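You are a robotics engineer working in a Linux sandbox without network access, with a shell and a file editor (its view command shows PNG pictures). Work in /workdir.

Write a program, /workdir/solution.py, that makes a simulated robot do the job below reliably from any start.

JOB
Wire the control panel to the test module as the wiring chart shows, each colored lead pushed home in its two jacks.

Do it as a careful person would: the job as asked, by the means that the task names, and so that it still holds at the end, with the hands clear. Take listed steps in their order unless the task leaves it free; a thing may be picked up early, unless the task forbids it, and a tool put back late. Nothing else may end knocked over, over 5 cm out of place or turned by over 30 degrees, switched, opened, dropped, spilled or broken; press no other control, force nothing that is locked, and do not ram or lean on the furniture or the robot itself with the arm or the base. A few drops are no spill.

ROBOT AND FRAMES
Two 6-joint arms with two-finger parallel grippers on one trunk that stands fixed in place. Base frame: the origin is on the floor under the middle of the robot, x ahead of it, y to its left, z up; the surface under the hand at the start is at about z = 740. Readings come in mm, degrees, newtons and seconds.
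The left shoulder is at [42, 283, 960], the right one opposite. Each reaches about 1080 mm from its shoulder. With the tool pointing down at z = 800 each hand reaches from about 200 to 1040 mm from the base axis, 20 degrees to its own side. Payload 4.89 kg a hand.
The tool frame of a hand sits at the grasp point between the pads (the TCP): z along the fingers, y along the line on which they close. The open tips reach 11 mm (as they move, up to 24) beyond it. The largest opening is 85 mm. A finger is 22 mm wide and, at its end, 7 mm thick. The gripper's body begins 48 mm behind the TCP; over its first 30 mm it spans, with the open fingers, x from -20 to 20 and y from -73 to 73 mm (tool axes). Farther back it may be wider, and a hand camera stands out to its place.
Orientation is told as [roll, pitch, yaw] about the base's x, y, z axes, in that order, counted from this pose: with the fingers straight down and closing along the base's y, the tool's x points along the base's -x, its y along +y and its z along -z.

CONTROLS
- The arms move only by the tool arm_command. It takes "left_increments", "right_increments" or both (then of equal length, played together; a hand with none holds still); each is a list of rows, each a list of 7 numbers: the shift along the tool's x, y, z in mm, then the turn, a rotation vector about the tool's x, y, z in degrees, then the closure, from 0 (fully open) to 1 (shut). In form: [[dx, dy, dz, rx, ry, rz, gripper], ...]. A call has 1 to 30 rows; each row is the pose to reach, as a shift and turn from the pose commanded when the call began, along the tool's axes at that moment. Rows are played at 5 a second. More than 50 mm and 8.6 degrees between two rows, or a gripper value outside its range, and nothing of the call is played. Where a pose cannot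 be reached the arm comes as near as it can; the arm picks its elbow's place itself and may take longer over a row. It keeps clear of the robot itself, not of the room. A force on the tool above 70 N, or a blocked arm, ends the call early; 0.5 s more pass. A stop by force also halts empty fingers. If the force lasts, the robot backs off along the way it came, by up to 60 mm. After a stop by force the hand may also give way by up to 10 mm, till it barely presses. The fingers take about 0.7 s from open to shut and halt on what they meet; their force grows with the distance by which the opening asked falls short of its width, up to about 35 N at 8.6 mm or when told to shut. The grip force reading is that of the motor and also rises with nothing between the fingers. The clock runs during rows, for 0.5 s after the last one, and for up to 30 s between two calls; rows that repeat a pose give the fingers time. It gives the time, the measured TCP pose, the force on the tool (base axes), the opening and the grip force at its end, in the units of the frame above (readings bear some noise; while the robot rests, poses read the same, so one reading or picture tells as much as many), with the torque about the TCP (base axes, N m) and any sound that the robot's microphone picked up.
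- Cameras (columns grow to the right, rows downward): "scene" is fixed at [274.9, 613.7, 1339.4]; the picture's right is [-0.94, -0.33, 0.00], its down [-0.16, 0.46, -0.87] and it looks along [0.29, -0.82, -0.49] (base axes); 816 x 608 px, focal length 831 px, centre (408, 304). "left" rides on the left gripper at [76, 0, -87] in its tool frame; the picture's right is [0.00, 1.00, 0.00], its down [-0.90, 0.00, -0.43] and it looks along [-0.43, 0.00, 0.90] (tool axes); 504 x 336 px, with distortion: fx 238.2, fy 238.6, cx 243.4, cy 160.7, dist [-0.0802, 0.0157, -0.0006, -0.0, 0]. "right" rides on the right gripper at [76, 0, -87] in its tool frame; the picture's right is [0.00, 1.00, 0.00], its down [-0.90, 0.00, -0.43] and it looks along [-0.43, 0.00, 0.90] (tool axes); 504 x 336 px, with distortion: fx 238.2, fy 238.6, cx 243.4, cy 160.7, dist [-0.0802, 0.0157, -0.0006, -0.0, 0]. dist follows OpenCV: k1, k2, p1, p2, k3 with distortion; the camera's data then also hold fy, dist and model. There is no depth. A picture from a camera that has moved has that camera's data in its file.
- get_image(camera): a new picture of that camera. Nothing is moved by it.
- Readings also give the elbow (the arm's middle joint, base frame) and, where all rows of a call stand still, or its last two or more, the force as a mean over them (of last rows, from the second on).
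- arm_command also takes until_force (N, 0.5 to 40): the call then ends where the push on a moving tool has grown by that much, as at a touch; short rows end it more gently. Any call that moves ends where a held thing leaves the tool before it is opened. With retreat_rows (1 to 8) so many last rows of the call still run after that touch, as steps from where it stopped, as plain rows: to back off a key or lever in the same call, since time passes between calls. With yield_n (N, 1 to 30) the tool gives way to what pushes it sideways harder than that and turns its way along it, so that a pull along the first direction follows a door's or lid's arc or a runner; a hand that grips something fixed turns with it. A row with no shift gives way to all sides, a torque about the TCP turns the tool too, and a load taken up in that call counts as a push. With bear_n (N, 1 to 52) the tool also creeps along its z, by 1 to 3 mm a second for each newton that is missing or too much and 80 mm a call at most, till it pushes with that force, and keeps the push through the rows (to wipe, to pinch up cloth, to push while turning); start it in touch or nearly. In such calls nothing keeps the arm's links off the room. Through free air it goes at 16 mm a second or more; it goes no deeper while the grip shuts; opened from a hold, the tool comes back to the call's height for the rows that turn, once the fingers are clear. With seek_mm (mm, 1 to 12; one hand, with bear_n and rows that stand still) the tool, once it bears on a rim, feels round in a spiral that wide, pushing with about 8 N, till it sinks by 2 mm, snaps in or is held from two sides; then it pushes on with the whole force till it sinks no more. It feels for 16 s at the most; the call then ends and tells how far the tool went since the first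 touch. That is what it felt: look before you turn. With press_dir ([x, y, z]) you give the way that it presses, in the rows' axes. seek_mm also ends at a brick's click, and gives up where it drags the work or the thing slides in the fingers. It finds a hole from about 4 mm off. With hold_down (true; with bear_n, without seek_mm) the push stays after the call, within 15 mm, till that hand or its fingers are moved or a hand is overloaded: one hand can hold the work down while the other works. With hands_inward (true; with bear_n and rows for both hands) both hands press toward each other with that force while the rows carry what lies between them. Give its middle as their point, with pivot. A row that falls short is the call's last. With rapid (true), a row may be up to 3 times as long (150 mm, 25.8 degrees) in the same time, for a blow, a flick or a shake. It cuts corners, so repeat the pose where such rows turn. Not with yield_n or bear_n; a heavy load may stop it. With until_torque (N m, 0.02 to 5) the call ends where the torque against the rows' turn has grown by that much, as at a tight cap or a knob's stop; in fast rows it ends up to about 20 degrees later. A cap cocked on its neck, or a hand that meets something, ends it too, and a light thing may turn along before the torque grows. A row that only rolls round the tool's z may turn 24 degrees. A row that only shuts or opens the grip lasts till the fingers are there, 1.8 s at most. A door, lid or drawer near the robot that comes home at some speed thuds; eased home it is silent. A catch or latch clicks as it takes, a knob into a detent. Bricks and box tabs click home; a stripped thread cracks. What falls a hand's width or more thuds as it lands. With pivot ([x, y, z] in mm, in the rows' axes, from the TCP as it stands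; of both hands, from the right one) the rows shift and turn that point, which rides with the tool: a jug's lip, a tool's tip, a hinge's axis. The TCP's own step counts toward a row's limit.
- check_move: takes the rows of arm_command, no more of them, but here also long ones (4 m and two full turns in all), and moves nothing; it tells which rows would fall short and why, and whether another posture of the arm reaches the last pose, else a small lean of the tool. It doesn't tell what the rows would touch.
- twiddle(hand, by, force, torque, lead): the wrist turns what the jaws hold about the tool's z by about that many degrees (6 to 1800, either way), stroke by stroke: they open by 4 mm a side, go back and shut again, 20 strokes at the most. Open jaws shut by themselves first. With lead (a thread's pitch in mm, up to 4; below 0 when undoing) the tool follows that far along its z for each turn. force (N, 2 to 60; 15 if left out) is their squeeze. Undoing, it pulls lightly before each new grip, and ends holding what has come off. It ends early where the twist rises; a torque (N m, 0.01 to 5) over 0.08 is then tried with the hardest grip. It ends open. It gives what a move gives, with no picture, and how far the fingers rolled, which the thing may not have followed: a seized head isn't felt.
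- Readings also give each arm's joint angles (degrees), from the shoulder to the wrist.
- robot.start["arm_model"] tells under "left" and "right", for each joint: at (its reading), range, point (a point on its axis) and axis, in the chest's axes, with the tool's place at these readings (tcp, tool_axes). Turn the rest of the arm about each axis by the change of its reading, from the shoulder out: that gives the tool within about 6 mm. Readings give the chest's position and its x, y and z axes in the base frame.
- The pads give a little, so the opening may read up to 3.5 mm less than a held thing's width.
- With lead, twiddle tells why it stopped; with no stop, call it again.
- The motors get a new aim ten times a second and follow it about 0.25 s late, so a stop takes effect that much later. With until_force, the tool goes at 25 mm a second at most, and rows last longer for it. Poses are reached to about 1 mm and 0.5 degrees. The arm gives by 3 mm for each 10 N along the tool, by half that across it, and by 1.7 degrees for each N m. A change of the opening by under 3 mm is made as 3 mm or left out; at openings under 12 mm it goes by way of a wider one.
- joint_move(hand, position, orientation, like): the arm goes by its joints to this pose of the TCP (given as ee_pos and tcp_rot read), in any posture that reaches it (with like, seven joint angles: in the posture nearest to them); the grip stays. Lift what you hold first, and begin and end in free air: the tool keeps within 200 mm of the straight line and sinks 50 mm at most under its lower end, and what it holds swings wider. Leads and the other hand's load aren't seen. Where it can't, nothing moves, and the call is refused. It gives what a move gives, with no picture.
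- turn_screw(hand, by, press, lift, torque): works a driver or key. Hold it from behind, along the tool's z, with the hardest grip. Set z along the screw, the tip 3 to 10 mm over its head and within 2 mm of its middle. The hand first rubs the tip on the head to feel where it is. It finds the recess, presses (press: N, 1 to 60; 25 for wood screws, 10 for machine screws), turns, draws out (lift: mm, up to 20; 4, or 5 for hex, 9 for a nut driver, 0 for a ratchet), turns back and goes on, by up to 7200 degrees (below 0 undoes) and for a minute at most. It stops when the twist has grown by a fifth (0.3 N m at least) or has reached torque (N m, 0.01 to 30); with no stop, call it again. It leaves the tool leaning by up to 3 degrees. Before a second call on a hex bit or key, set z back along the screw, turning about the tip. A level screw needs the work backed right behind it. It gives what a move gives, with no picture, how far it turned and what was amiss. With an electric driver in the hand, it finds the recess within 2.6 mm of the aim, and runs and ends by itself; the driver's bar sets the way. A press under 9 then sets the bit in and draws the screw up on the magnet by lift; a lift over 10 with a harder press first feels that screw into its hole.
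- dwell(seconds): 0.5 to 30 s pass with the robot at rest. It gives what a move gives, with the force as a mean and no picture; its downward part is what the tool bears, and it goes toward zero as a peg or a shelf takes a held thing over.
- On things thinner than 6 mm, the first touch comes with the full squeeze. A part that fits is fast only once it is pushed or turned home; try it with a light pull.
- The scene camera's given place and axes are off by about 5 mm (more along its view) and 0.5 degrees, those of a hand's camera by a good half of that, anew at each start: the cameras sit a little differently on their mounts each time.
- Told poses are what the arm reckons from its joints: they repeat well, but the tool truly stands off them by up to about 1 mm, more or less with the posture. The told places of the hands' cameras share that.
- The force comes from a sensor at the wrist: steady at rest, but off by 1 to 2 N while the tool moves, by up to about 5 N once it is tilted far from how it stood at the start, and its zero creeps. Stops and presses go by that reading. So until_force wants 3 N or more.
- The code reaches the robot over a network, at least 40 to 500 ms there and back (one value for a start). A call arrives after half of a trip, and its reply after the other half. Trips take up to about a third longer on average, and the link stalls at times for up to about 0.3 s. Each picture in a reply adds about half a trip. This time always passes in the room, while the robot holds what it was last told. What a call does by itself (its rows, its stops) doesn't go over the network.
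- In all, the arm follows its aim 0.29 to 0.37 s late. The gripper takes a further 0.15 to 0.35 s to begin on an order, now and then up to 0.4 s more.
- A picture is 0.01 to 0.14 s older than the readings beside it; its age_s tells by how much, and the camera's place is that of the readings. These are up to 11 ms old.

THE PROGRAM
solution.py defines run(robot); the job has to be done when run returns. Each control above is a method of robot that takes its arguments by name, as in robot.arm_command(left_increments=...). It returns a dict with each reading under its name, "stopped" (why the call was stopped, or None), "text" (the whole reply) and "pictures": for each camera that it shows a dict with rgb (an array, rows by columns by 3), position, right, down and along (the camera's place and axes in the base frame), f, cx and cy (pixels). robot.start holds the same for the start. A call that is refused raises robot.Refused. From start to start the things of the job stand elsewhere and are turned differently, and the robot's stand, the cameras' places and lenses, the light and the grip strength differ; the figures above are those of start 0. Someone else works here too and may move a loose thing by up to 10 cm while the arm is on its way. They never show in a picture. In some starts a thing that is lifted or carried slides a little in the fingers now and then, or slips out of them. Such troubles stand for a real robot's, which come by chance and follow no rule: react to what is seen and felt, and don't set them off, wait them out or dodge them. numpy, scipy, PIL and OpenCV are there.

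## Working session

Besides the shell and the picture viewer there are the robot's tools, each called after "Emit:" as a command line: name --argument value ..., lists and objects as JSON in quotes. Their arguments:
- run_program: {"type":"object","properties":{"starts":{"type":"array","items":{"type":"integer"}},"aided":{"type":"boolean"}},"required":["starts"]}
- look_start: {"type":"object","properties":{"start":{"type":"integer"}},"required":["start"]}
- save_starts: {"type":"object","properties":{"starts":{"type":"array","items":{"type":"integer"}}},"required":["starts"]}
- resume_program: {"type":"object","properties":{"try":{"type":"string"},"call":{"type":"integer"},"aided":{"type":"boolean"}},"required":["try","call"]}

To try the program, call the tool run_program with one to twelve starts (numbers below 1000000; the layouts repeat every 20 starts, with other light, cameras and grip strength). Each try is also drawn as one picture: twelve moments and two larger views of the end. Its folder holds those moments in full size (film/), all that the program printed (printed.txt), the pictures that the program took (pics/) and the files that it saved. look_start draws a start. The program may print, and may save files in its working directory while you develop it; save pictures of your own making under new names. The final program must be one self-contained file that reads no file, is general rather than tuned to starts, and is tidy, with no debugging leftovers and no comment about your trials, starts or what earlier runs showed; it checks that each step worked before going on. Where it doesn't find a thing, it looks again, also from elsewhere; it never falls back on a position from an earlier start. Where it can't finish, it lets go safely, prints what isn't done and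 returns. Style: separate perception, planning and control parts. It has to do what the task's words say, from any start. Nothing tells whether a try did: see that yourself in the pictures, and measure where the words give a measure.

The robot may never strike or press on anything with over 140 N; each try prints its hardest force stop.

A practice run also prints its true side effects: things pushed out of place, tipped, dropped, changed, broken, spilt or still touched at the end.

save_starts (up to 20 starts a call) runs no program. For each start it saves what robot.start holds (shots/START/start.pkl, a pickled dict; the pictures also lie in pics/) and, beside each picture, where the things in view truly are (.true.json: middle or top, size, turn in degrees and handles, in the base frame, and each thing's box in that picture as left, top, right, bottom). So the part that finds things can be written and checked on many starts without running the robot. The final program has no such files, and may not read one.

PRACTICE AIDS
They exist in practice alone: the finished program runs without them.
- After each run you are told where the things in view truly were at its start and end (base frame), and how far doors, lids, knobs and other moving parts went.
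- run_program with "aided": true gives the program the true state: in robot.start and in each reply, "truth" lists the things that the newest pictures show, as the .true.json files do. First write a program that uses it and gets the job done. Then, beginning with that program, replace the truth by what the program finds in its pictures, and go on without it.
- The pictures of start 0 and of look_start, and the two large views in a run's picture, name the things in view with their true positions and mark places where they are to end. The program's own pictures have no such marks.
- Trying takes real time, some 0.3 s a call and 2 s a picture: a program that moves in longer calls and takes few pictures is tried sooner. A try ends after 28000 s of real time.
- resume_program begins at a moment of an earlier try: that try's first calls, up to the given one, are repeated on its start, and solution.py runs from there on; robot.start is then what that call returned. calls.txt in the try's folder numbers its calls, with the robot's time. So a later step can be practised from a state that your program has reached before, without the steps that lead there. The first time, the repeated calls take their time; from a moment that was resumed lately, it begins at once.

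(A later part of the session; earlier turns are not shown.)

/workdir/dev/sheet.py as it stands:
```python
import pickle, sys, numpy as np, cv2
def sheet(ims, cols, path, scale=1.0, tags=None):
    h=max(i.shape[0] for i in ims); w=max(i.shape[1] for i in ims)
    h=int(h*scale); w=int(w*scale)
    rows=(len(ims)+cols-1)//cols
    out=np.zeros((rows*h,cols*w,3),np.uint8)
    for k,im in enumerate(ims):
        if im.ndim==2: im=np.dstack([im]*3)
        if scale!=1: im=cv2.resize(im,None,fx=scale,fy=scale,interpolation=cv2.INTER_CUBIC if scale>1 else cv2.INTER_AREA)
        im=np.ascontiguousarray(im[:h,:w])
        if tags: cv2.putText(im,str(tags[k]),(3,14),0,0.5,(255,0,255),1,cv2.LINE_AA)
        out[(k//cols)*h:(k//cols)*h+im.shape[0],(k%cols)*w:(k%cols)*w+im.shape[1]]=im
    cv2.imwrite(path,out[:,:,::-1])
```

```bash
cd /workdir; grep -v -E "^(left_|chest|right_(joint|elbow|ee|tcp|contact|torque|grip)|right joints|time_s)" runs/004_start1/printed.txt | sed -e "s/'size[^]]*], //g; s/'foot_top_z[^]]*]//g; s/'box[^]]*]//g; s/'name': //g; s/; the commanded.*//; s/ None \[\]//" | cut -c1-230 | head -92; python3 -c "
import sys; sys.path.insert(0,'dev')
from sheet import *
log=pickle.load(open('runs/004_start1/log.pkl','rb'))
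ims=[np.clip(l['pic']['rgb'][130:300,170:320]*1.5,0,255).astype(np.uint8) for l in log if l['tag'] in('pre','held','front','touch','seek')]
sheet(ims,5,'dev/z.png',2)
"
```

```text
left t 2.1 want [ 450  450 1050] got [ 449.7  450.2 1049.6] [-0.1, -0.1, 0.0] F [0.5, -0.5, -0.2] T [0.06, 0.06, 0.02] w 85.0 0.1
right t 5.0 want [605 -30 850] got [604.5 -29.4 850.2] [0.1, -0.1, -0.1] F [0.2, -0.1, -0.1] T [0.02, 0.03, 0.02] w 12.5 0.1
right t 6.7 want [605 -30 772] got [605.1 -30.1 772.1] [0.0, 0.1, 0.4] F [0.1, 0.2, -0.1] T [-0.01, 0.02, 0.03] w 12.5 0.1
right t 9.0 want [605 -30 755] got [605.1 -30.1 764.3] [0.0, 0.1, -0.1] F [-0.6, -0.2, 0.4] T [0.01, -0.07, 0.05] w 12.5 0.0 stopped in row 7 (right hand): the force on the tool changed by as much as was asked
right t 10.7 want [605 -30 850] got [605.3 -30.1 850.6] [0.0, 0.1, -0.1] F [-0.4, 0.0, -0.4] T [0.04, -0.08, 0.0] w 30.4 0.1
right t 12.6 want [560.   68.7 930. ] got [559.2  69.3 929.4] [0.0, 0.1, -0.1] F [-0.1, 0.0, 0.1] T [0.02, -0.03, 0.04] w 30.4 0.1
[{'green plug', 'centre': [560.0, 193.0, 746.0], 'yaw': -87.0, 'tilt': 90, }, {'green plug', 'centre': [563.0, 136.0, 746.0], 'yaw': -89.0, 'tilt': 90, }]
right t 15.2 want [558.5 135.9 830. ] got [558.5 135.8 829.5] [-0.1, -0.5, 1.2] F [0.5, 0.2, -0.3] T [-0.01, 0.07, 0.02] w 30.4 0.0
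right t 17.5 want [558.5 135.9 765.5] got [558.7 135.8 765.4] [0.0, 0.2, 1.2] F [0.1, -0.4, -0.1] T [0.05, 0.01, 0.02] w 30.4 0.0
right t 20.7 want [558.7 135.8 765.4] got [558.7 135.8 765.5] [0.0, 0.2, 1.2] F [-0.5, -0.4, -0.3] T [0.04, -0.07, 0.01] w 13.3 26.8
right t 23.1 want [558.5 135.9 830. ] got [558.8 135.7 830.8] [0.1, 0.2, 1.2] F [0.1, 0.0, -0.5] T [0.02, 0.02, 0.0] w 12.9 27.4
right t 24.8 want [606.  137.4 830. ] got [605.1 136.9 829.3] [-0.1, 0.2, -0.3] F [0.3, -0.3, -1.0] T [0.03, 0.02, 0.02] w 12.9 26.6
right t 26.5 want [606.  137.4 798.3] got [606.7 137.8 797.8] [0.3, -0.3, 0.2] F [0.0, 0.0, -0.9] T [0.01, 0.03, 0.01] w 12.9 27.2
right t 28.2 want [610.  137.4 798.3] got [609.8 137.4 799. ] [0.0, 0.1, -0.3] F [-0.1, -0.2, -0.4] T [0.02, 0.01, 0.0] w 12.9 26.8
[{'green plug', 'centre': [560.0, 193.0, 746.0], 'yaw': -87.0, 'tilt': 90, }, {'green plug', 'centre': [614.0, 137.0, 780.0], 'yaw': -90.0, 'tilt': 90, }]
right t 31.3 want [622.  137.4 798.3] got [617.6 137.2 799.2] [0.0, 0.1, -0.2] F [-0.6, -0.5, -0.2] T [0.01, -0.04, 0.0] w 12.9 26.5 stopped in row 8 (right hand): the force on the tool changed by as much as was asked
[{'green plug', 'centre': [560.0, 193.0, 746.0], 'yaw': -87.0, 'tilt': 90, }, {'green plug', 'centre': [622.0, 137.0, 780.0], 'yaw': -90.0, 'tilt': 90, }]
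right_mean force: [-9.75, -0.82, 1.13]
the right tool went since the first touch: [10.6, 0.1, 0.9]
heard: snap
stopped in row 5 (right hand): it sank and bears again, or is held from two sides
[{'green plug', 'centre': [560.0, 193.0, 746.0], 'yaw': -87.0, 'tilt': 90, }, {'green plug', 'centre': [633.0, 137.0, 781.0], 'yaw': -90.0, 'tilt': 88, }]
right t 38.9 want [626.1 137.5 799.9] got [630.1 137.5 799.9] [-0.7, 3.2, 0.1] F [0.2, -0.4, 0.1] T [0.04, -0.05, -0.01] w 12.9 26.3 stopped in row 4 (right hand): the force on the tool changed by as much as was asked
right t 40.9 want [630.1 137.5 799.9] got [630.3 137.5 799. ] [-0.7, 3.2, 0.1] F [0.3, -0.5, -0.2] T [0.05, 0.02, 0.0] w 26.9 0.1
right t 42.7 want [630.3 137.5 859. ] got [629.9 137.2 859.2] [-0.7, 3.2, 0.1] F [0.2, -0.1, -0.4] T [0.04, 0.02, 0.0] w 26.9 0.0
[{'green plug', 'centre': [560.0, 193.0, 746.0], 'yaw': -87.0, 'tilt': 90, }, {'green plug', 'centre': [633.0, 137.0, 780.0], 'yaw': -90.0, 'tilt': 89, }]
right t 45.6 want [560.  -25.4 930. ] got [560.5 -25.3 930. ] [0.0, 0.2, 0.1] F [-0.4, -0.3, -0.3] T [0.06, -0.04, 0.01] w 30.0 0.1
[{'green plug', 'centre': [560.0, 193.0, 746.0], 'yaw': -87.0, 'tilt': 90, }]
right t 48.9 want [555.5 192.8 830. ] got [555.9 192.9 829.9] [-0.2, -0.1, 2.6] F [-0.5, -0.3, -0.9] T [0.04, -0.06, -0.02] w 30.0 0.0
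right t 51.2 want [555.5 192.8 765.5] got [555.3 192.7 766.1] [0.3, 0.2, 3.1] F [-0.4, 0.1, -0.1] T [0.01, -0.08, 0.03] w 30.0 0.1
right t 54.3 want [555.3 192.7 766.1] got [555.3 192.7 766.2] [0.3, 0.2, 3.1] F [-0.4, 0.1, 0.0] T [0.03, -0.08, 0.02] w 12.9 27.0
right t 56.6 want [555.5 192.8 830. ] got [556.  193.1 829.6] [0.2, 0.2, 3.1] F [-0.1, -0.1, -0.8] T [0.03, -0.01, 0.01] w 12.9 26.8
right t 59.1 want [606.  -50.8 830. ] got [606.3 -50.8 830. ] [0.1, 0.0, 0.3] F [0.0, 0.1, -0.1] T [0.01, 0.0, -0.02] w 12.9 26.9
right t 60.8 want [606.  -50.8 798.3] got [605.7 -51.  798.8] [-0.3, -0.3, -0.2] F [-0.8, 0.6, -0.3] T [-0.05, -0.11, 0.01] w 12.9 26.5
right t 62.4 want [610.  -50.8 798.3] got [610.5 -50.2 798. ] [0.1, 0.1, 0.3] F [0.3, 0.2, -0.3] T [-0.02, 0.03, 0.0] w 12.9 26.6
[{'green plug', 'centre': [615.0, -51.0, 778.0], 'yaw': -90.0, 'tilt': 90, }, {'green plug', 'centre': [633.0, 137.0, 780.0], 'yaw': -90.0, 'tilt': 89, }]
right t 65.2 want [622.  -50.8 798.3] got [615.2 -50.5 798.2] [0.1, 0.1, -0.1] F [-0.3, 0.5, 0.1] T [-0.03, -0.03, 0.0] w 12.9 27.0 stopped in row 6 (right hand): the force on the tool changed by as much as was asked
[{'green plug', 'centre': [620.0, -51.0, 779.0], 'yaw': -90.0, 'tilt': 90, }, {'green plug', 'centre': [633.0, 137.0, 780.0], 'yaw': -90.0, 'tilt': 89, }]
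right_mean force: [-9.45, -0.5, 2.07]
the right tool went since the first touch: [14.2, -0.5, 2.0]
heard: snap
stopped in row 5 (right hand): it sank and bears again, or is held from two sides
[{'green plug', 'centre': [633.0, -51.0, 781.0], 'yaw': -90.0, 'tilt': 88, }, {'green plug', 'centre': [633.0, 137.0, 780.0], 'yaw': -90.0, 'tilt': 89, }]
right t 73.2 want [625.6 -50.7 800.5] got [629.6 -50.7 800.5] [-0.2, 3.1, -0.1] F [-0.3, -0.2, -0.3] T [0.05, -0.11, 0.01] w 12.9 26.8 stopped in row 3 (right hand): the force on the tool changed by as much as was asked
right t 75.4 want [629.6 -50.7 800.5] got [629.6 -50.7 800.4] [-0.2, 3.1, -0.1] F [-0.3, -0.3, 0.1] T [0.06, -0.04, 0.01] w 26.9 0.1
right t 77.1 want [629.6 -50.7 860.4] got [629.2 -50.9 860.4] [-0.2, 3.0, -0.1] F [-0.3, 0.2, -0.9] T [-0.02, -0.06, -0.01] w 26.9 0.0
[{'green plug', 'centre': [633.0, -51.0, 780.0], 'yaw': -90.0, 'tilt': 89, }, {'green plug', 'centre': [633.0, 137.0, 780.0], 'yaw': -90.0, 'tilt': 90, }]
right t 79.8 want [560.   92.4 930. ] got [561.   92.8 929.7] [0.1, 0.3, -0.2] F [-0.5, 0.1, -0.3] T [0.01, -0.12, 0.01] w 30.0 0.1
[{'red plug', 'centre': [533.0, 91.0, 746.0], 'yaw': -97.0, 'tilt': 90, }, {'red plug', 'centre': [521.0, 36.0, 746.0], 'yaw': -100.0, 'tilt': 90, }]
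right t 82.5 want [531.   91.2 830. ] got [530.6  91.1 830. ] [0.0, -0.3, -6.7] F [-0.2, -0.1, -0.6] T [0.02, -0.03, 0.02] w 30.0 0.0
right t 84.8 want [531.   91.2 765.5] got [531.3  91.  766.9] [-0.1, 0.1, -7.2] F [1.5, 0.4, 3.4] T [-0.01, -0.06, 0.05] w 30.0 0.0
right t 87.8 want [531.3  91.  766.9] got [530.5  90.8 767.5] [-0.2, 0.1, -7.2] F [-1.9, -1.7, 5.4] T [0.07, -0.04, 0.0] w 13.3 27.1
right t 90.2 want [531.   91.2 830. ] got [531.2  91.1 827.7] [-0.1, 0.1, -7.2] F [-0.5, 0.0, -1.0] T [-0.03, -0.07, -0.01] w 13.3 27.1
right t 92.2 want [610.5 184.8 830. ] got [610.4 185.  830.5] [-0.1, -0.1, -0.1] F [0.1, -0.2, -0.5] T [0.04, 0.04, 0.01] w 13.3 27.3
right t 93.8 want [610.5 184.8 798.3] got [610.5 184.9 798.1] [0.1, 0.2, 0.3] F [-0.2, -0.2, -0.1] T [0.05, -0.03, 0.01] w 13.3 26.8
right t 95.5 want [614.5 184.8 798.3] got [614.6 184.5 798.2] [0.1, 0.2, -0.2] F [-0.5, 0.3, -0.6] T [-0.03, -0.07, 0.0] w 13.3 27.0
[{'red plug', 'centre': [614.0, 184.0, 777.0], 'yaw': -90.0, 'tilt': 90, }, {'red plug', 'centre': [522.0, 33.0, 746.0], 'yaw': -117.0, 'tilt': 90, }]
right t 98.7 want [626.5 184.8 798.3] got [622.5 185.1 800.3] [-0.2, 0.0, -0.2] F [-2.7, 0.2, 1.2] T [-0.02, -0.11, 0.01] w 12.9 27.1 stopped in row 8 (right hand): the force on the tool changed by as much as was asked
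[{'red plug', 'centre': [622.0, 185.0, 779.0], 'yaw': -90.0, 'tilt': 91, }, {'red plug', 'centre': [522.0, 33.0, 746.0], 'yaw': -117.0, 'tilt': 90, }]
right_mean force: [-11.16, -0.69, 2.4]
the right tool went since the first touch: [9.8, 0.1, 1.3]
heard: snap
stopped in row 5 (right hand): it sank and bears again, or is held from two sides
[{'red plug', 'centre': [631.0, 185.0, 781.0], 'yaw': -90.0, 'tilt': 88, }, {'red plug', 'centre': [522.0, 33.0, 746.0], 'yaw': -117.0, 'tilt': 90, }]
right t 105.7 want [628.7 185.3 801. ] got [632.6 185.4 801. ] [-0.7, 3.3, -0.2] F [0.1, -0.6, -0.5] T [0.1, -0.01, 0.01] w 12.9 26.8 stopped in row 4 (right hand): the force on the tool changed by as much as was asked
right t 108.0 want [632.6 185.4 801. ] got [632.5 185.4 800.2] [-0.7, 3.3, -0.2] F [0.1, -0.6, -0.5] T [0.11, 0.03, 0.0] w 26.9 0.1
right t 109.7 want [632.5 185.4 860.2] got [632.6 185.  860.9] [-0.7, 3.3, -0.2] F [0.0, 0.0, -1.2] T [0.0, 0.02, 0.01] w 26.9 0.2
[{'red plug', 'centre': [631.0, 185.0, 781.0], 'yaw': -90.0, 'tilt': 88, }, {'red plug', 'centre': [522.0, 33.0, 746.0], 'yaw': -117.0, 'tilt': 90, }]
right t 112.9 want [560.  -49.2 930. ] got [559.9 -48.8 930.2] [0.2, 0.2, -0.1] F [-0.3, 0.2, 0.1] T [-0.02, -0.06, 0.0] w 30.0 0.2
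[{'red plug', 'centre': [522.0, 33.0, 746.0], 'yaw': -117.0, 'tilt': 90, }]
right t 115.6 want [520.2  33.9 830. ] got [520.7  33.3 829.2] [-0.3, -0.3, -26.9] F [0.1, -0.5, 0.3] T [0.07, 0.0, 0.03] w 30.0 0.1
right t 117.9 want [520.2  33.9 765.5] got [520.2  34.2 768.3] [0.3, 0.1, -26.9] F [-0.9, -0.5, 6.1] T [0.12, -0.14, 0.02] w 30.0 0.0
right t 121.1 want [520.2  34.2 768.3] got [520.7  34.9 768.9] [0.7, 0.0, -26.9] F [0.4, 1.0, 8.3] T [0.06, -0.14, 0.01] w 13.3 26.4
right t 123.5 want [520.2  33.9 830. ] got [519.4  34.1 827. ] [0.1, 0.2, -26.9] F [-0.2, -0.4, -0.6] T [0.07, -0.06, 0.0] w 13.3 26.7
right t 125.6 want [610.5 -98.4 830. ] got [610.7 -98.7 829.5] [0.2, 0.0, 0.0] F [-0.4, 0.1, -0.6] T [0.04, -0.06, -0.01] w 13.3 26.9
right t 127.3 want [610.5 -98.4 798.3] got [610.8 -98.5 799.1] [-0.5, 0.0, -0.1] F [-0.2, -0.1, -0.8] T [0.05, -0.06, 0.02] w 13.3 26.7
right t 129.0 want [614.5 -98.4 798.3] got [614.4 -97.9 797.9] [0.3, -0.1, -0.1] F [-0.5, -0.2, -0.5] T [0.05, -0.09, 0.01] w 13.3 26.8
[{'red plug', 'centre': [631.0, 185.0, 781.0], 'yaw': -90.0, 'tilt': 88, }, {'red plug', 'centre': [618.0, -98.0, 775.0], 'yaw': -90.0, 'tilt': 90, }]
right t 131.9 want [626.5 -98.4 798.3] got [618.1 -98.7 797.8] [0.3, -0.1, -0.1] F [-1.1, -0.3, -0.2] T [0.07, -0.07, 0.01] w 13.3 27.0 stopped in row 6 (right hand): the force on the tool changed by as much as was asked
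[{'red plug', 'centre': [631.0, 185.0, 781.0], 'yaw': -90.0, 'tilt': 88, }, {'red plug', 'centre': [622.0, -99.0, 775.0], 'yaw': -90.0, 'tilt': 90, }]
right_mean force: [-9.53, -0.61, 1.3]
the right tool went since the first touch: [10.5, -0.3, 5.7]
heard: snap
stopped in row 5 (right hand): it sank and bears again, or is held from two sides
[{'red plug', 'centre': [631.0, 185.0, 780.0], 'yaw': -90.0, 'tilt': 89, }, {'red plug', 'centre': [631.0, -99.0, 781.0], 'yaw': -90.0, 'tilt': 87, }]
right t 141.4 want [624.9 -98.9 803.7] got [628.9 -98.9 803.7] [-0.3, 3.7, 0.1] F [0.2, -0.1, 0.5] T [-0.01, -0.05, 0.0] w 12.9 26.6 stopped in row 3 (right hand): the force on the tool changed by as much as was asked
right t 143.5 want [628.9 -98.9 803.7] got [628.9 -98.9 803.7] [-0.3, 3.7, 0.1] F [0.2, -0.2, -0.3] T [0.01, 0.01, 0.01] w 27.3 0.0
right t 145.2 want [628.9 -98.9 863.7] got [629.1 -98.8 863.2] [-0.3, 3.7, 0.1] F [0.3, -0.3, -0.7] T [0.06, 0.03, -0.01] w 27.3 0.1
[{'red plug', 'centre': [631.0, 185.0, 780.0], 'yaw': -90.0, 'tilt': 89, }, {'red plug', 'centre': [631.0, -99.0, 781.0], 'yaw': -90.0, 'tilt': 87, }]
right t 147.9 want [560   0 980] got [559.4   0.  980. ] [-0.2, 0.2, 0.0] F [-0.2, -0.2, 0.0] T [0.03, -0.06, 0.01] w 85.0 0.2
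```

View /workdir/dev/z.png

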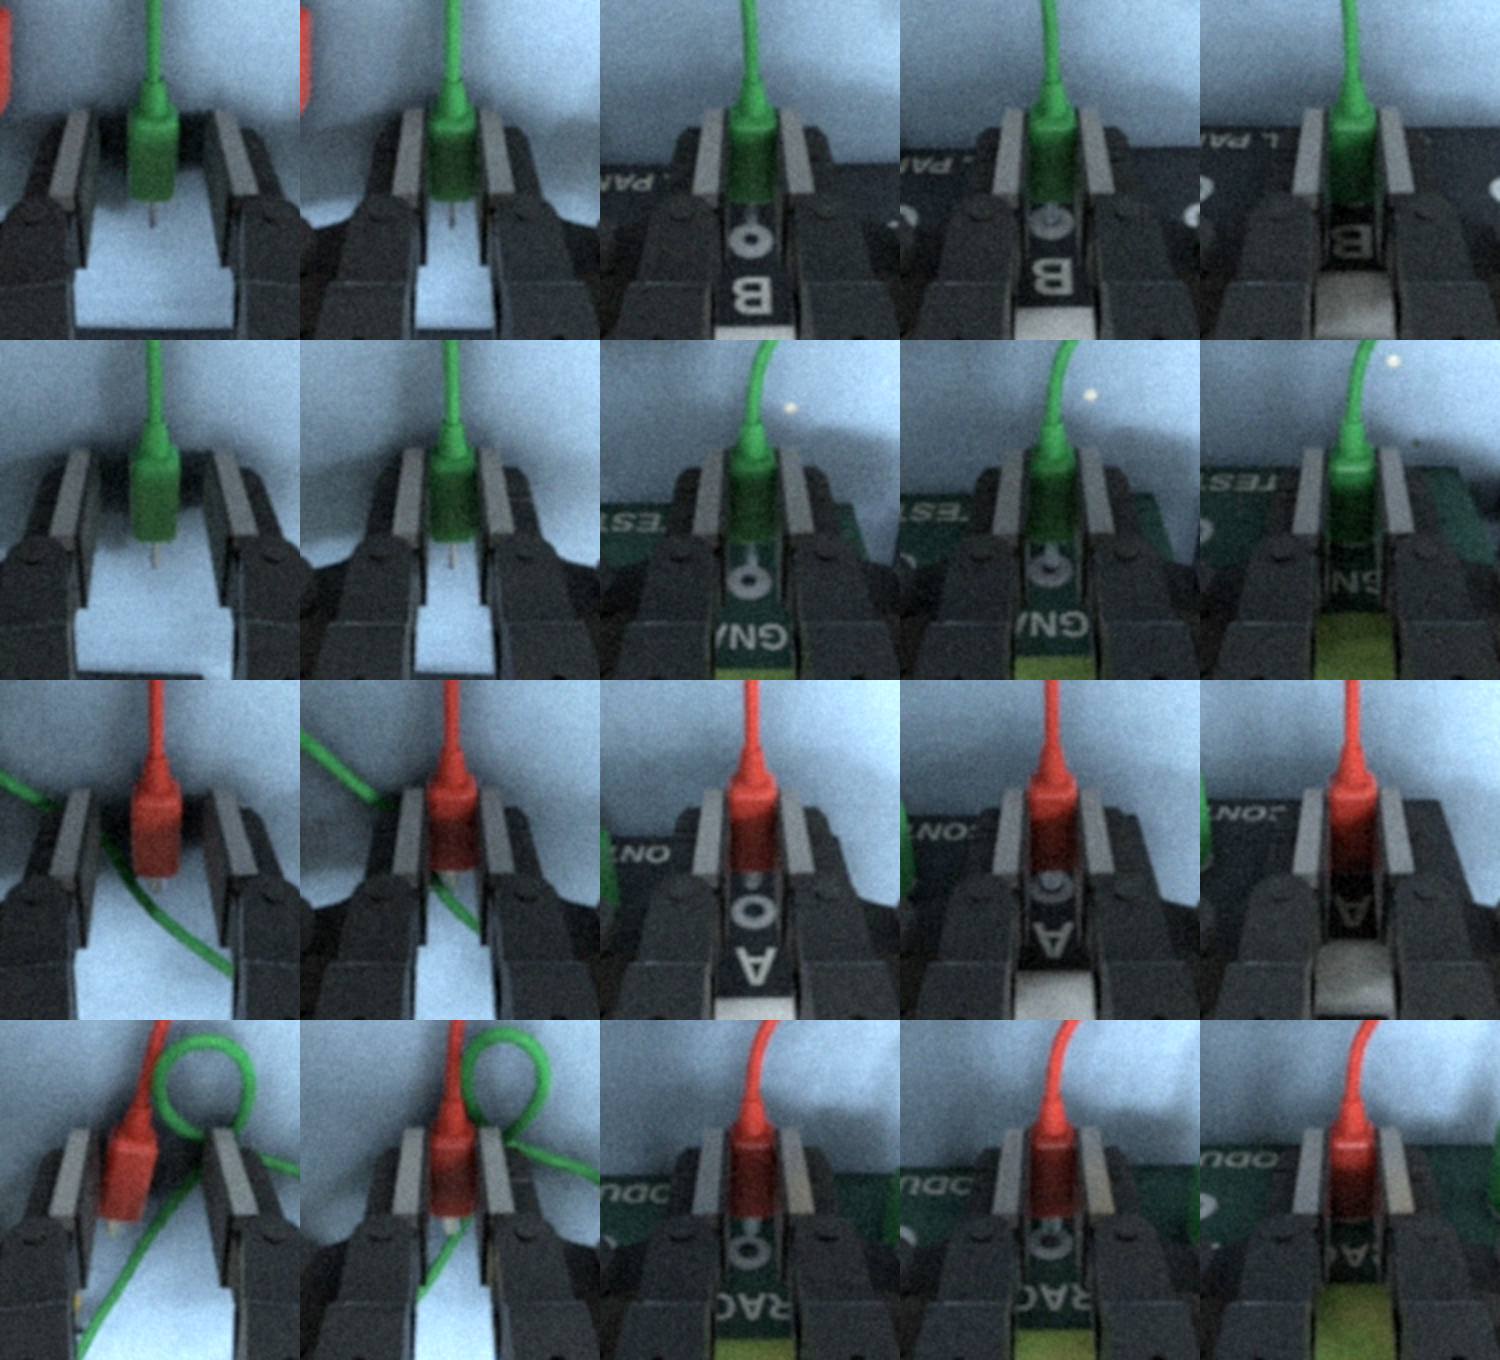

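View /workdir/runs/004_start1/film.png

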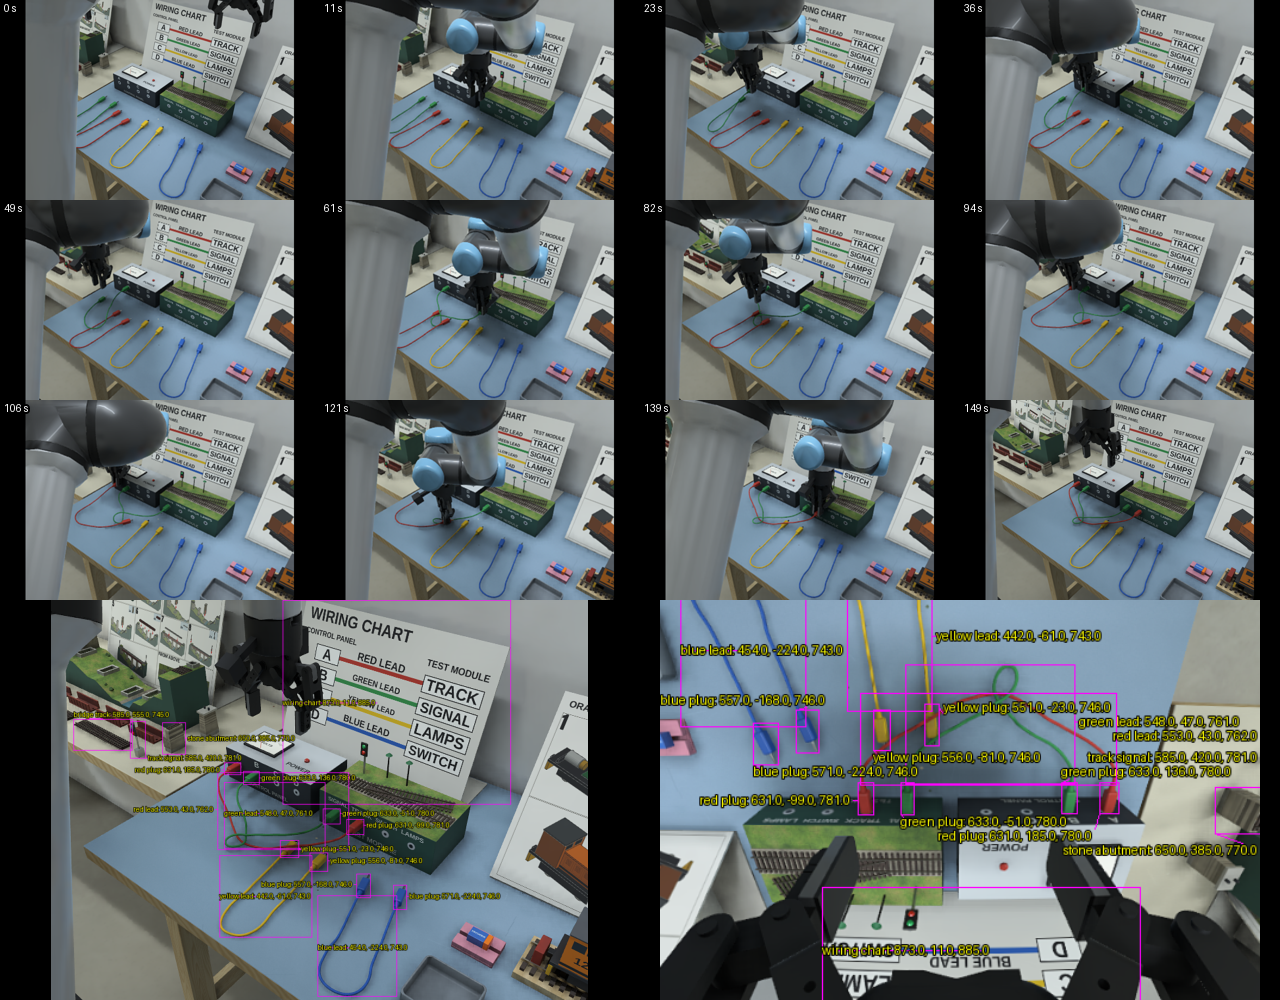

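```bash
cd /workdir
python3 -c "
import sys; sys.path.insert(0,'dev')
from sheet import *
ims=[pickle.load(open(f'shots/{s}/start.pkl','rb'))['pictures']['right']['rgb'][:230] for s in range(20)]
sheet(ims,4,'dev/z.png',0.8,list(range(20)))
"
```

```text
(no output)
```

View /workdir/dev/z.png

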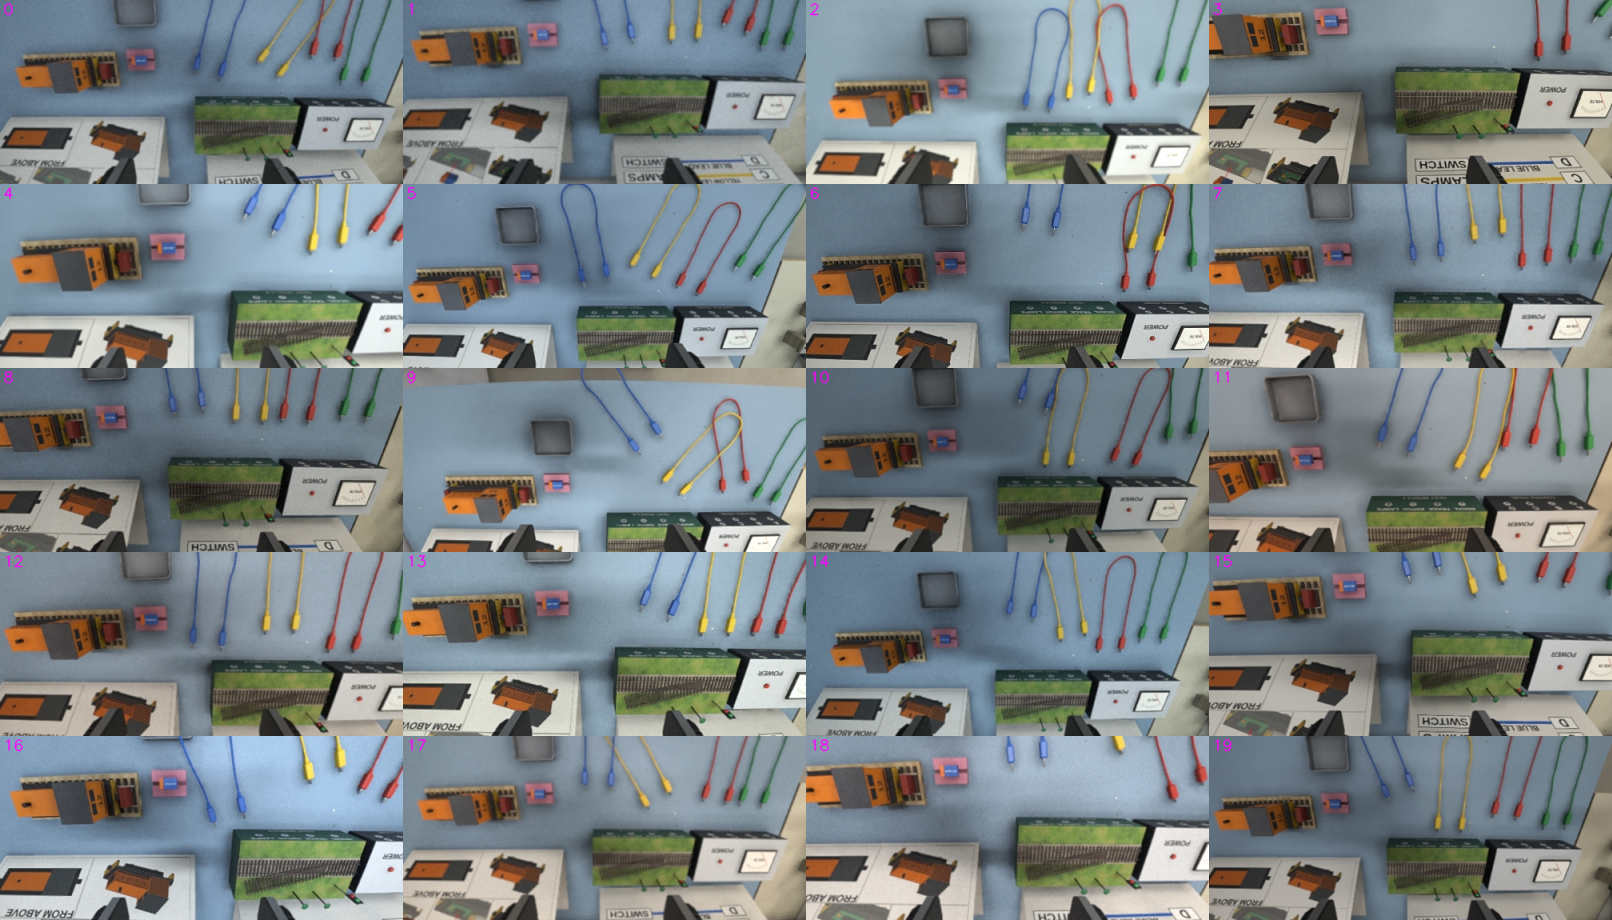

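```bash
cd /workdir; mkdir -p src; cat > src/a_head.py <<'EOF'
"""Wire the control panel to the test module as the wiring chart shows.

The right hand does the work and carries the only camera that is used.  Lengths are in mm,
angles in degrees, forces in N; places are in the base frame unless said otherwise.
"""
import itertools
from dataclasses import dataclass, field, replace

import cv2
import numpy as np
from scipy import ndimage
from scipy.optimize import least_squares, linear_sum_assignment
from scipy.spatial.transform import Rotation

# ----------------------------------------------------------------------------------------------
# Dimensions of the things and of the hand
# ----------------------------------------------------------------------------------------------
UP = np.array([0.0, 0.0, 1.0])
NOMINAL_TABLE = 740.0
JACK_HEIGHT = 38.7                  # a jack's axis over the table
RING_RADIUS = 7.0                   # the light ring round a jack
LABEL_RISE = 19.5                   # a label's middle over its jack
BOX_HEIGHT = 75.0                   # panel and module with what lies on them
BODY_HALF = np.array([13.0, 6.5, 6.5])
TAIL_LENGTH = 11.0                  # the cone between a plug's body and its cord
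PIN_LENGTH = {"red": 9.0, "yellow": 9.0, "green": 13.5, "blue": 13.5}
COLOURS = tuple(PIN_LENGTH)

TIP_REACH = 24.0                    # fingertips beyond the TCP at small openings
FINGER_HALF_WIDTH = 11.0
FINGER_THICKNESS = 8.0
FULL_OPENING = 85.0
CAMERA_MOUNT = np.array([76.5, 0.0, -86.7])
TOOL_DOWN = np.diag([-1.0, 1.0, -1.0])


def unit(v):
    return np.asarray(v, float) / np.linalg.norm(v)


def turn(yaw=0.0, pitch=0.0, roll=0.0):
    return Rotation.from_euler("xyz", [roll, pitch, yaw], degrees=True).as_matrix()


def heading(v):
    return float(np.degrees(np.arctan2(v[1], v[0])))


def wrap(angle):
    return (angle + 180.0) % 360.0 - 180.0


@dataclass
class Pose:
    """A place and axes (the columns of R)."""
    p: np.ndarray
    R: np.ndarray

    def to_world(self, points):
        return np.asarray(points, float) @ self.R.T + self.p

    def to_local(self, points):
        return (np.asarray(points, float) - self.p) @ self.R

    def __mul__(self, other):
        return Pose(self.to_world(other.p), self.R @ other.R)

    def inverse(self):
        return Pose(-self.p @ self.R, self.R.T)

    def shifted(self, shift):
        return Pose(self.p + shift, self.R)

    def at_height(self, z):
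        return Pose(np.array([self.p[0], self.p[1], z]), self.R)

    def nudged(self, change):
        """This pose after a shift and a turn (six numbers) in its own axes."""
        return self * Pose(np.asarray(change[:3], float),
                           Rotation.from_rotvec(change[3:6], degrees=True).as_matrix())


def tool_pose(place, yaw=0.0, pitch=0.0):
    return Pose(np.asarray(place, float), turn(yaw, pitch) @ TOOL_DOWN)


EOF
cat > src/b_view.py <<'EOF'
# ----------------------------------------------------------------------------------------------
# Perception: pictures
# ----------------------------------------------------------------------------------------------
class View:
    """A picture with its camera; mount_error is the true camera's pose in the told one's axes."""

    def __init__(self, picture, mount_error=np.zeros(6)):
        self.rgb = np.asarray(picture["rgb"], np.float32)
        self.grey = self.rgb.mean(axis=2)
        u, _, vt = np.linalg.svd(np.array([picture[k] for k in ("right", "down", "along")], float).T)
        self.told = Pose(np.array(picture["position"], float), u @ vt)
        self.camera = self.told.nudged(mount_error)
        self.focal = np.array([picture["f"], picture.get("fy", picture["f"])], float)
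        self.centre = np.array([picture["cx"], picture["cy"]], float)
        self.distortion = np.array(picture.get("dist", np.zeros(5)), float)

    def project(self, points, camera=None):
        q = (camera or self.camera).to_local(points)
        depth = np.maximum(q[..., 2], 1.0)
        x, y = np.clip(q[..., 0] / depth, -2, 2), np.clip(q[..., 1] / depth, -2, 2)
        k1, k2, p1, p2, k3 = self.distortion
        r = x * x + y * y
        gain = 1 + r * (k1 + r * (k2 + r * k3))
        bent = np.stack([x * gain + 2 * p1 * x * y + p2 * (r + 2 * x * x),
                         y * gain + 2 * p2 * x * y + p1 * (r + 2 * y * y)], axis=-1)
        return bent * self.focal + self.centre

    def rays(self, pixels):
        matrix = np.array([[self.focal[0], 0, self.centre[0]], [0, self.focal[1], self.centre[1]], [0, 0, 1]])
        flat = cv2.undistortPoints(np.asarray(pixels, float).reshape(-1, 1, 2), matrix, self.distortion)
        return np.c_[flat.reshape(-1, 2), np.ones(len(flat))] @ self.camera.R.T

    def shows(self, points, margin=0):
        pixels = self.project(points)
        size = np.array(self.grey.shape[::-1])
        return np.all((pixels >= margin) & (pixels <= size - 1 - margin), axis=-1)

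    def sample(self, image, points):
        """The values of an image of this view at a 2-D array of points in space; 0 outside it."""
        pixels = self.project(points).astype(np.float32)
        return cv2.remap(image, pixels[..., 0], pixels[..., 1], cv2.INTER_LINEAR)


def plane_grid(origin, across, down, half_width, half_height, step):
    """Points of a rectangle in space, laid out as the rows and columns of a picture."""
    columns = np.arange(-round(half_width / step), round(half_width / step) + 1) * step
    rows = np.arange(-round(half_height / step), round(half_height / step) + 1) * step
    return np.asarray(origin, float) + columns[None, :, None] * across + rows[:, None, None] * down


EOF
cat > src/c_jacks.py <<'EOF'
# ----------------------------------------------------------------------------------------------
# Perception: the jacks
# ----------------------------------------------------------------------------------------------
def ring_template(step, blur):
    grid = plane_grid(np.zeros(2), np.array([1, 0]), np.array([0, 1]), 11.0, 11.0, step)
    radius = np.linalg.norm(grid, axis=-1)
    ring = np.clip((RING_RADIUS - radius) / step + 0.5, 0, 1) * np.clip((radius - 2.6) / step + 0.5, 0, 1)
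    return cv2.GaussianBlur(ring.astype(np.float32), (0, 0), blur / step)


def spot_rings(view):
    """Light rings on upright faces at the jacks' height, as (place, likeness)."""
    template = ring_template(1.0, 1.8)
    margin = len(template) // 2
    depths, across = np.arange(480.0, 860.0, 1.5), np.array([0.0, 1.0, 0.0])
    likeness = []
    for x in depths:
        strip = plane_grid([x, 0, NOMINAL_TABLE + JACK_HEIGHT], across, -UP, 500 + margin, margin, 1.0)
        likeness.append(cv2.matchTemplate(view.sample(view.grey, strip), template, cv2.TM_CCOEFF_NORMED)[0])
    likeness = np.array(likeness)
    peaks = np.argwhere((likeness == ndimage.maximum_filter(likeness, (11, 17))) & (likeness > 0.65))
    rings = [(np.array([depths[i], j - 500.0, NOMINAL_TABLE + JACK_HEIGHT]), likeness[i, j]) for i, j in peaks]
    return sorted((r for r in rings if view.shows(r[0], 8)), key=lambda r: -r[1])[:40]


def find_jack_rows(view):
    """The two rows of four evenly spaced jacks, from left to right, or None."""
    rings = spot_rings(view)
    places = np.array([r[0] for r in rings])
    rows = []
    for first, last in itertools.permutations(range(len(rings)), 2):
        pitch = (places[last] - places[first]) / 3
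        if not (35 < -pitch[1] < 60 and abs(pitch[0]) < 15):
            continue
        gaps = np.linalg.norm(places[None] - (places[first] + np.arange(4)[:, None] * pitch)[:, None], axis=2)
        if gaps.min(axis=1).max() < 4:
            members = gaps.argmin(axis=1)
            rows.append((sum(rings[k][1] for k in members), members))
    pairs = [(a[0] + b[0], np.r_[a[1], b[1]]) for a, b in itertools.permutations(rows, 2)
             if places[a[1][3], 1] > places[b[1][0], 1] + 30]
    return places[max(pairs, key=lambda pair: pair[0])[1]].reshape(2, 4, 3) if pairs else None


def face_axes(row):
    """Axes of the face that holds a row of jacks: x into the jacks, y to the left, z up."""
    leftward = np.linalg.svd(row - row.mean(axis=0))[2][0]
    return turn(heading(leftward * np.sign(leftward[1])) - 90.0)


def locate_ring(view, jack, reach):
    """The pixel of the ring's middle within reach of a jack's expected pose, or None."""
    step = 0.25
    template = ring_template(step, 0.8)
    grid = plane_grid(jack.p, -jack.R[:, 1], -UP, 11 + reach, 11 + reach, step)
    if not view.shows(jack.p, 20):
        return None
    likeness = cv2.matchTemplate(view.sample(view.grey, grid), template, cv2.TM_CCOEFF_NORMED)
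    i, j = np.unravel_index(likeness.argmax(), likeness.shape)
    if likeness[i, j] < 0.85 or not (0 < i < len(likeness) - 1 and 0 < j < len(likeness) - 1):
        return None

    def vertex(a, b, c):
        return 0.5 * (a - c) / (a - 2 * b + c) * step

    margin = len(template) // 2
    middle = grid[i + margin, j + margin]
    return view.project(middle - vertex(*likeness[i - 1:i + 2, j]) * UP
                        - vertex(*likeness[i, j - 1:j + 2]) * jack.R[:, 1])


def calibrate(views, rows):
    """Fit the jacks and the camera's mount error to the rings seen in several views.

    Returns (jack poses, mount error), or None if a jack was seen too seldom or the views disagree.
    """
    jacks = [Pose(place, face_axes(row)) for row in rows for place in row]
    sightings = [(view, k, pixel) for view in views for k, jack in enumerate(jacks)
                 if (pixel := locate_ring(view, jack, 9.0)) is not None]
    if np.bincount([k for _, k, _ in sightings], minlength=8).min() < 2:
        return None

    def misfit(x):
        cameras = {view: view.told.nudged(x[:6]) for view in views}
        places = x[6:].reshape(8, 3)
        errors = [view.project(places[k], cameras[view]) - pixel for view, k, pixel in sightings]
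        return np.r_[np.ravel(errors) / 0.3, x[:3] / 2.5, x[3:6] / 0.3]

    fit = least_squares(misfit, np.r_[np.zeros(6), rows.ravel()], loss="soft_l1")
    if np.median(np.abs(fit.fun)) > 3:
        return None
    rows = fit.x[6:].reshape(2, 4, 3)
    return [Pose(place, face_axes(row)) for row in rows for place in row], fit.x[:6]


EOF
cat > dev/rec.py <<'EOF'


# ---- development recorder (not part of the final program)
import pickle as _pickle, traceback as _tb, time as _time
_inner_run = run
class _Rec:
    def __init__(s, robot):
        s._r = robot; s.start = robot.start; s.Refused = robot.Refused; s.log = []
    def __getattr__(s, name):
        f = getattr(s._r, name)
        def call(**kw):
            import sys
            fr = sys._getframe(1); where = []
            while fr is not None and len(where) < 6 and fr.f_code.co_name != 'run':
                where.append(fr.f_code.co_name); fr = fr.f_back
            r = f(**kw)
            s.log.append((name, kw, r, where))
            return r
        return call
def run(robot):
    rec = _Rec(robot)
    global REC
    REC = rec
    try:
        _inner_run(rec)
    finally:
        _pickle.dump(dict(start=robot.start, log=rec.log), open('log.pkl', 'wb'))
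        print('cpu', round(_time.process_time(), 1))
EOF
cat src/a_head.py src/b_view.py src/c_jacks.py > dev/core.py
python3 -c "
import sys,time,pickle; sys.path.insert(0,'dev')
from core import *
log=pickle.load(open('runs/003_start1/log.pkl','rb'))
D={l['tag']:View(l['pic']) for l in log}
t=time.time(); r=spot_rings(D['over']); print(time.time()-t,[(np.round(a[:2]).tolist(),round(float(b),2)) for a,b in r])
print(find_jack_rows(D['over']))
import numpy as np
M=[]
for s in range(20):
    d=pickle.load(open(f'shots/{s}/start.pkl','rb')); v=View(d['pictures']['right']); r=d['right_tcp_rot']
    T=Pose(np.array(d['right_ee_pos']),turn(r[2],r[1],r[0])@TOOL_DOWN); c=T.inverse()*v.told
    M.append(np.r_[c.p,c.R[:,2],c.R[:,0]])
print(np.mean(M,0).round(4),np.std(M,0).round(4))
"
```

```text
0.43253016471862793 [([645.0, -51.0], 0.95), ([645.0, -146.0], 0.94), ([645.0, 41.0], 0.91), ([645.0, -99.0], 0.91), ([644.0, 136.0], 0.9), ([645.0, -193.0], 0.9), ([645.0, 89.0], 0.89), ([644.0, 183.0], 0.88), ([776.0, -117.0], 0.69), ([852.0, 291.0], 0.69), ([770.0, -72.0], 0.68), ([656.0, -41.0], 0.68), ([699.0, -163.0], 0.68), ([654.0, 145.0], 0.67), ([768.0, 398.0], 0.66), ([656.0, -118.0], 0.66), ([558.0, -72.0], 0.65)]
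[[[ 643.5  183.   778.7]
  [ 643.5  136.   778.7]
  [ 645.    89.   778.7]
  [ 645.    41.   778.7]]

 [[ 645.   -51.   778.7]
  [ 645.   -99.   778.7]
  [ 645.  -146.   778.7]
  [ 645.  -193.   778.7]]]
[ 7.63498e+01 -2.60000e-03 -8.66168e+01 -4.30100e-01  4.00000e-04
  9.02800e-01 -1.00000e-04  1.00000e+00 -5.00000e-04] [3.812e-01 5.190e-01 1.460e-01 9.000e-04 9.000e-04 4.000e-04 9.000e-04
 0.000e+00 1.000e-03]
```

```bash
cd /workdir; cat > src/g_arm.py <<'EOF'
# ----------------------------------------------------------------------------------------------
# Control: the arm
# ----------------------------------------------------------------------------------------------
class Arm:
    """Moves one hand to poses in the base frame and keeps its latest readings."""

    def __init__(self, robot, side):
        self.robot, self.side = robot, side
        self.reply = robot.start
        self.aim = self.pose
        self.closure = 1.0 - self.opening / FULL_OPENING if self.opening < FULL_OPENING else 0.0
        self.mount_error = np.zeros(6)

    @property
    def pose(self):
        roll, pitch, yaw = self.reply[self.side + "_tcp_rot"]
        return Pose(np.array(self.reply[self.side + "_ee_pos"], float), turn(yaw, pitch, roll) @ TOOL_DOWN)

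    @property
    def opening(self):
        return self.reply[self.side + "_grip_width"]

    def picture(self):
        return self.robot.get_image(camera=self.side)["pictures"][self.side]

    def look(self):
        return View(self.picture(), self.mount_error)

    def move(self, *path, opening=None, guard=None, step=45.0, rest=1):
        """Go straight from pose to pose, stopping at a push of guard newtons. True if not stopped."""
        if opening is not None:
            self.closure = 1.0 - opening / FULL_OPENING
        poses = []
        for start, end in zip((self.aim,) + path, path):
            leg = start.inverse() * end
            twist = Rotation.from_matrix(leg.R).as_rotvec(degrees=True)
            count = int(np.ceil(max(np.linalg.norm(leg.p) / step, np.linalg.norm(twist) / 7.5, 1.0)))
            poses += [start.nudged(np.r_[leg.p, twist] * k / count) for k in range(1, count + 1)]
        poses += [path[-1] if path else self.aim] * rest
        options = {"until_force": guard} if guard else {}
        return all(self.play(poses[k:k + 30], **options) for k in range(0, len(poses), 30))

    def play(self, poses, **options):
        rows = []
        for pose in poses:
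            change = self.aim.inverse() * pose
            row = np.r_[change.p, Rotation.from_matrix(change.R).as_rotvec(degrees=True), self.closure]
            rows.append(np.round(row, 4).tolist())
        self.reply = self.robot.arm_command(**{self.side + "_increments": rows}, **options)
        stopped = bool(self.reply["stopped"])
        self.aim = self.pose if stopped else poses[-1]
        return not stopped


EOF
cat > dev/e3.py <<'EOF'
def run(robot):
    L, R = Arm(robot, 'left'), Arm(robot, 'right')
    L.move(tool_pose([420, 520, 1080]))
    R.move(tool_pose([490, 0, 960], 0, -40), opening=85)
    rows = find_jack_rows(R.look())
    print(rows)
    views = []
    for row, side in zip(rows, (1, -1)):
        F = Pose(row.mean(0), face_axes(row))
        seq = [([-30, 25, 95], -25, -5), ([-36, 0, 60], 0, -40), ([-35, -25, 85], 25, -20)]
        for p, yaw, pitch in seq:
            R.move(F * tool_pose(p, yaw, pitch), rest=2)
            views.append(R.look())
    jacks, err = calibrate(views, rows)
    print(np.round(err, 2)); print(np.round([j.p for j in jacks], 1))
    R.mount_error = err
    F = Pose(rows.mean((0, 1)), face_axes(rows.reshape(8, 3)))
    R.move(F * tool_pose([20, 0, 235], 0, -57)); R.look()
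    R.move(F * tool_pose([-140, 0, 215], 0, -8)); R.look()
    r = robot.get_image(camera='right')
    ps = [t for t in r['truth'] if t['name'].endswith('plug')]
    for t in ps[1::2]:
        yaw = t['yaw'] + 90
        c = np.array(t['centre'])
        P = Pose(c, turn(yaw))
        h = P * tool_pose([60, 0, 110])
        h.p[0] = min(h.p[0], F.p[0] + 10)
        R.move(h, opening=50); R.look()
        R.move(P * tool_pose([-5, 0, 70]), opening=28); R.look()
        R.move(P * tool_pose([-5, 0, 110]))
EOF
cat src/a_head.py src/b_view.py src/c_jacks.py src/g_arm.py dev/e3.py dev/rec.py > solution.py
```

```text
(no output)
```

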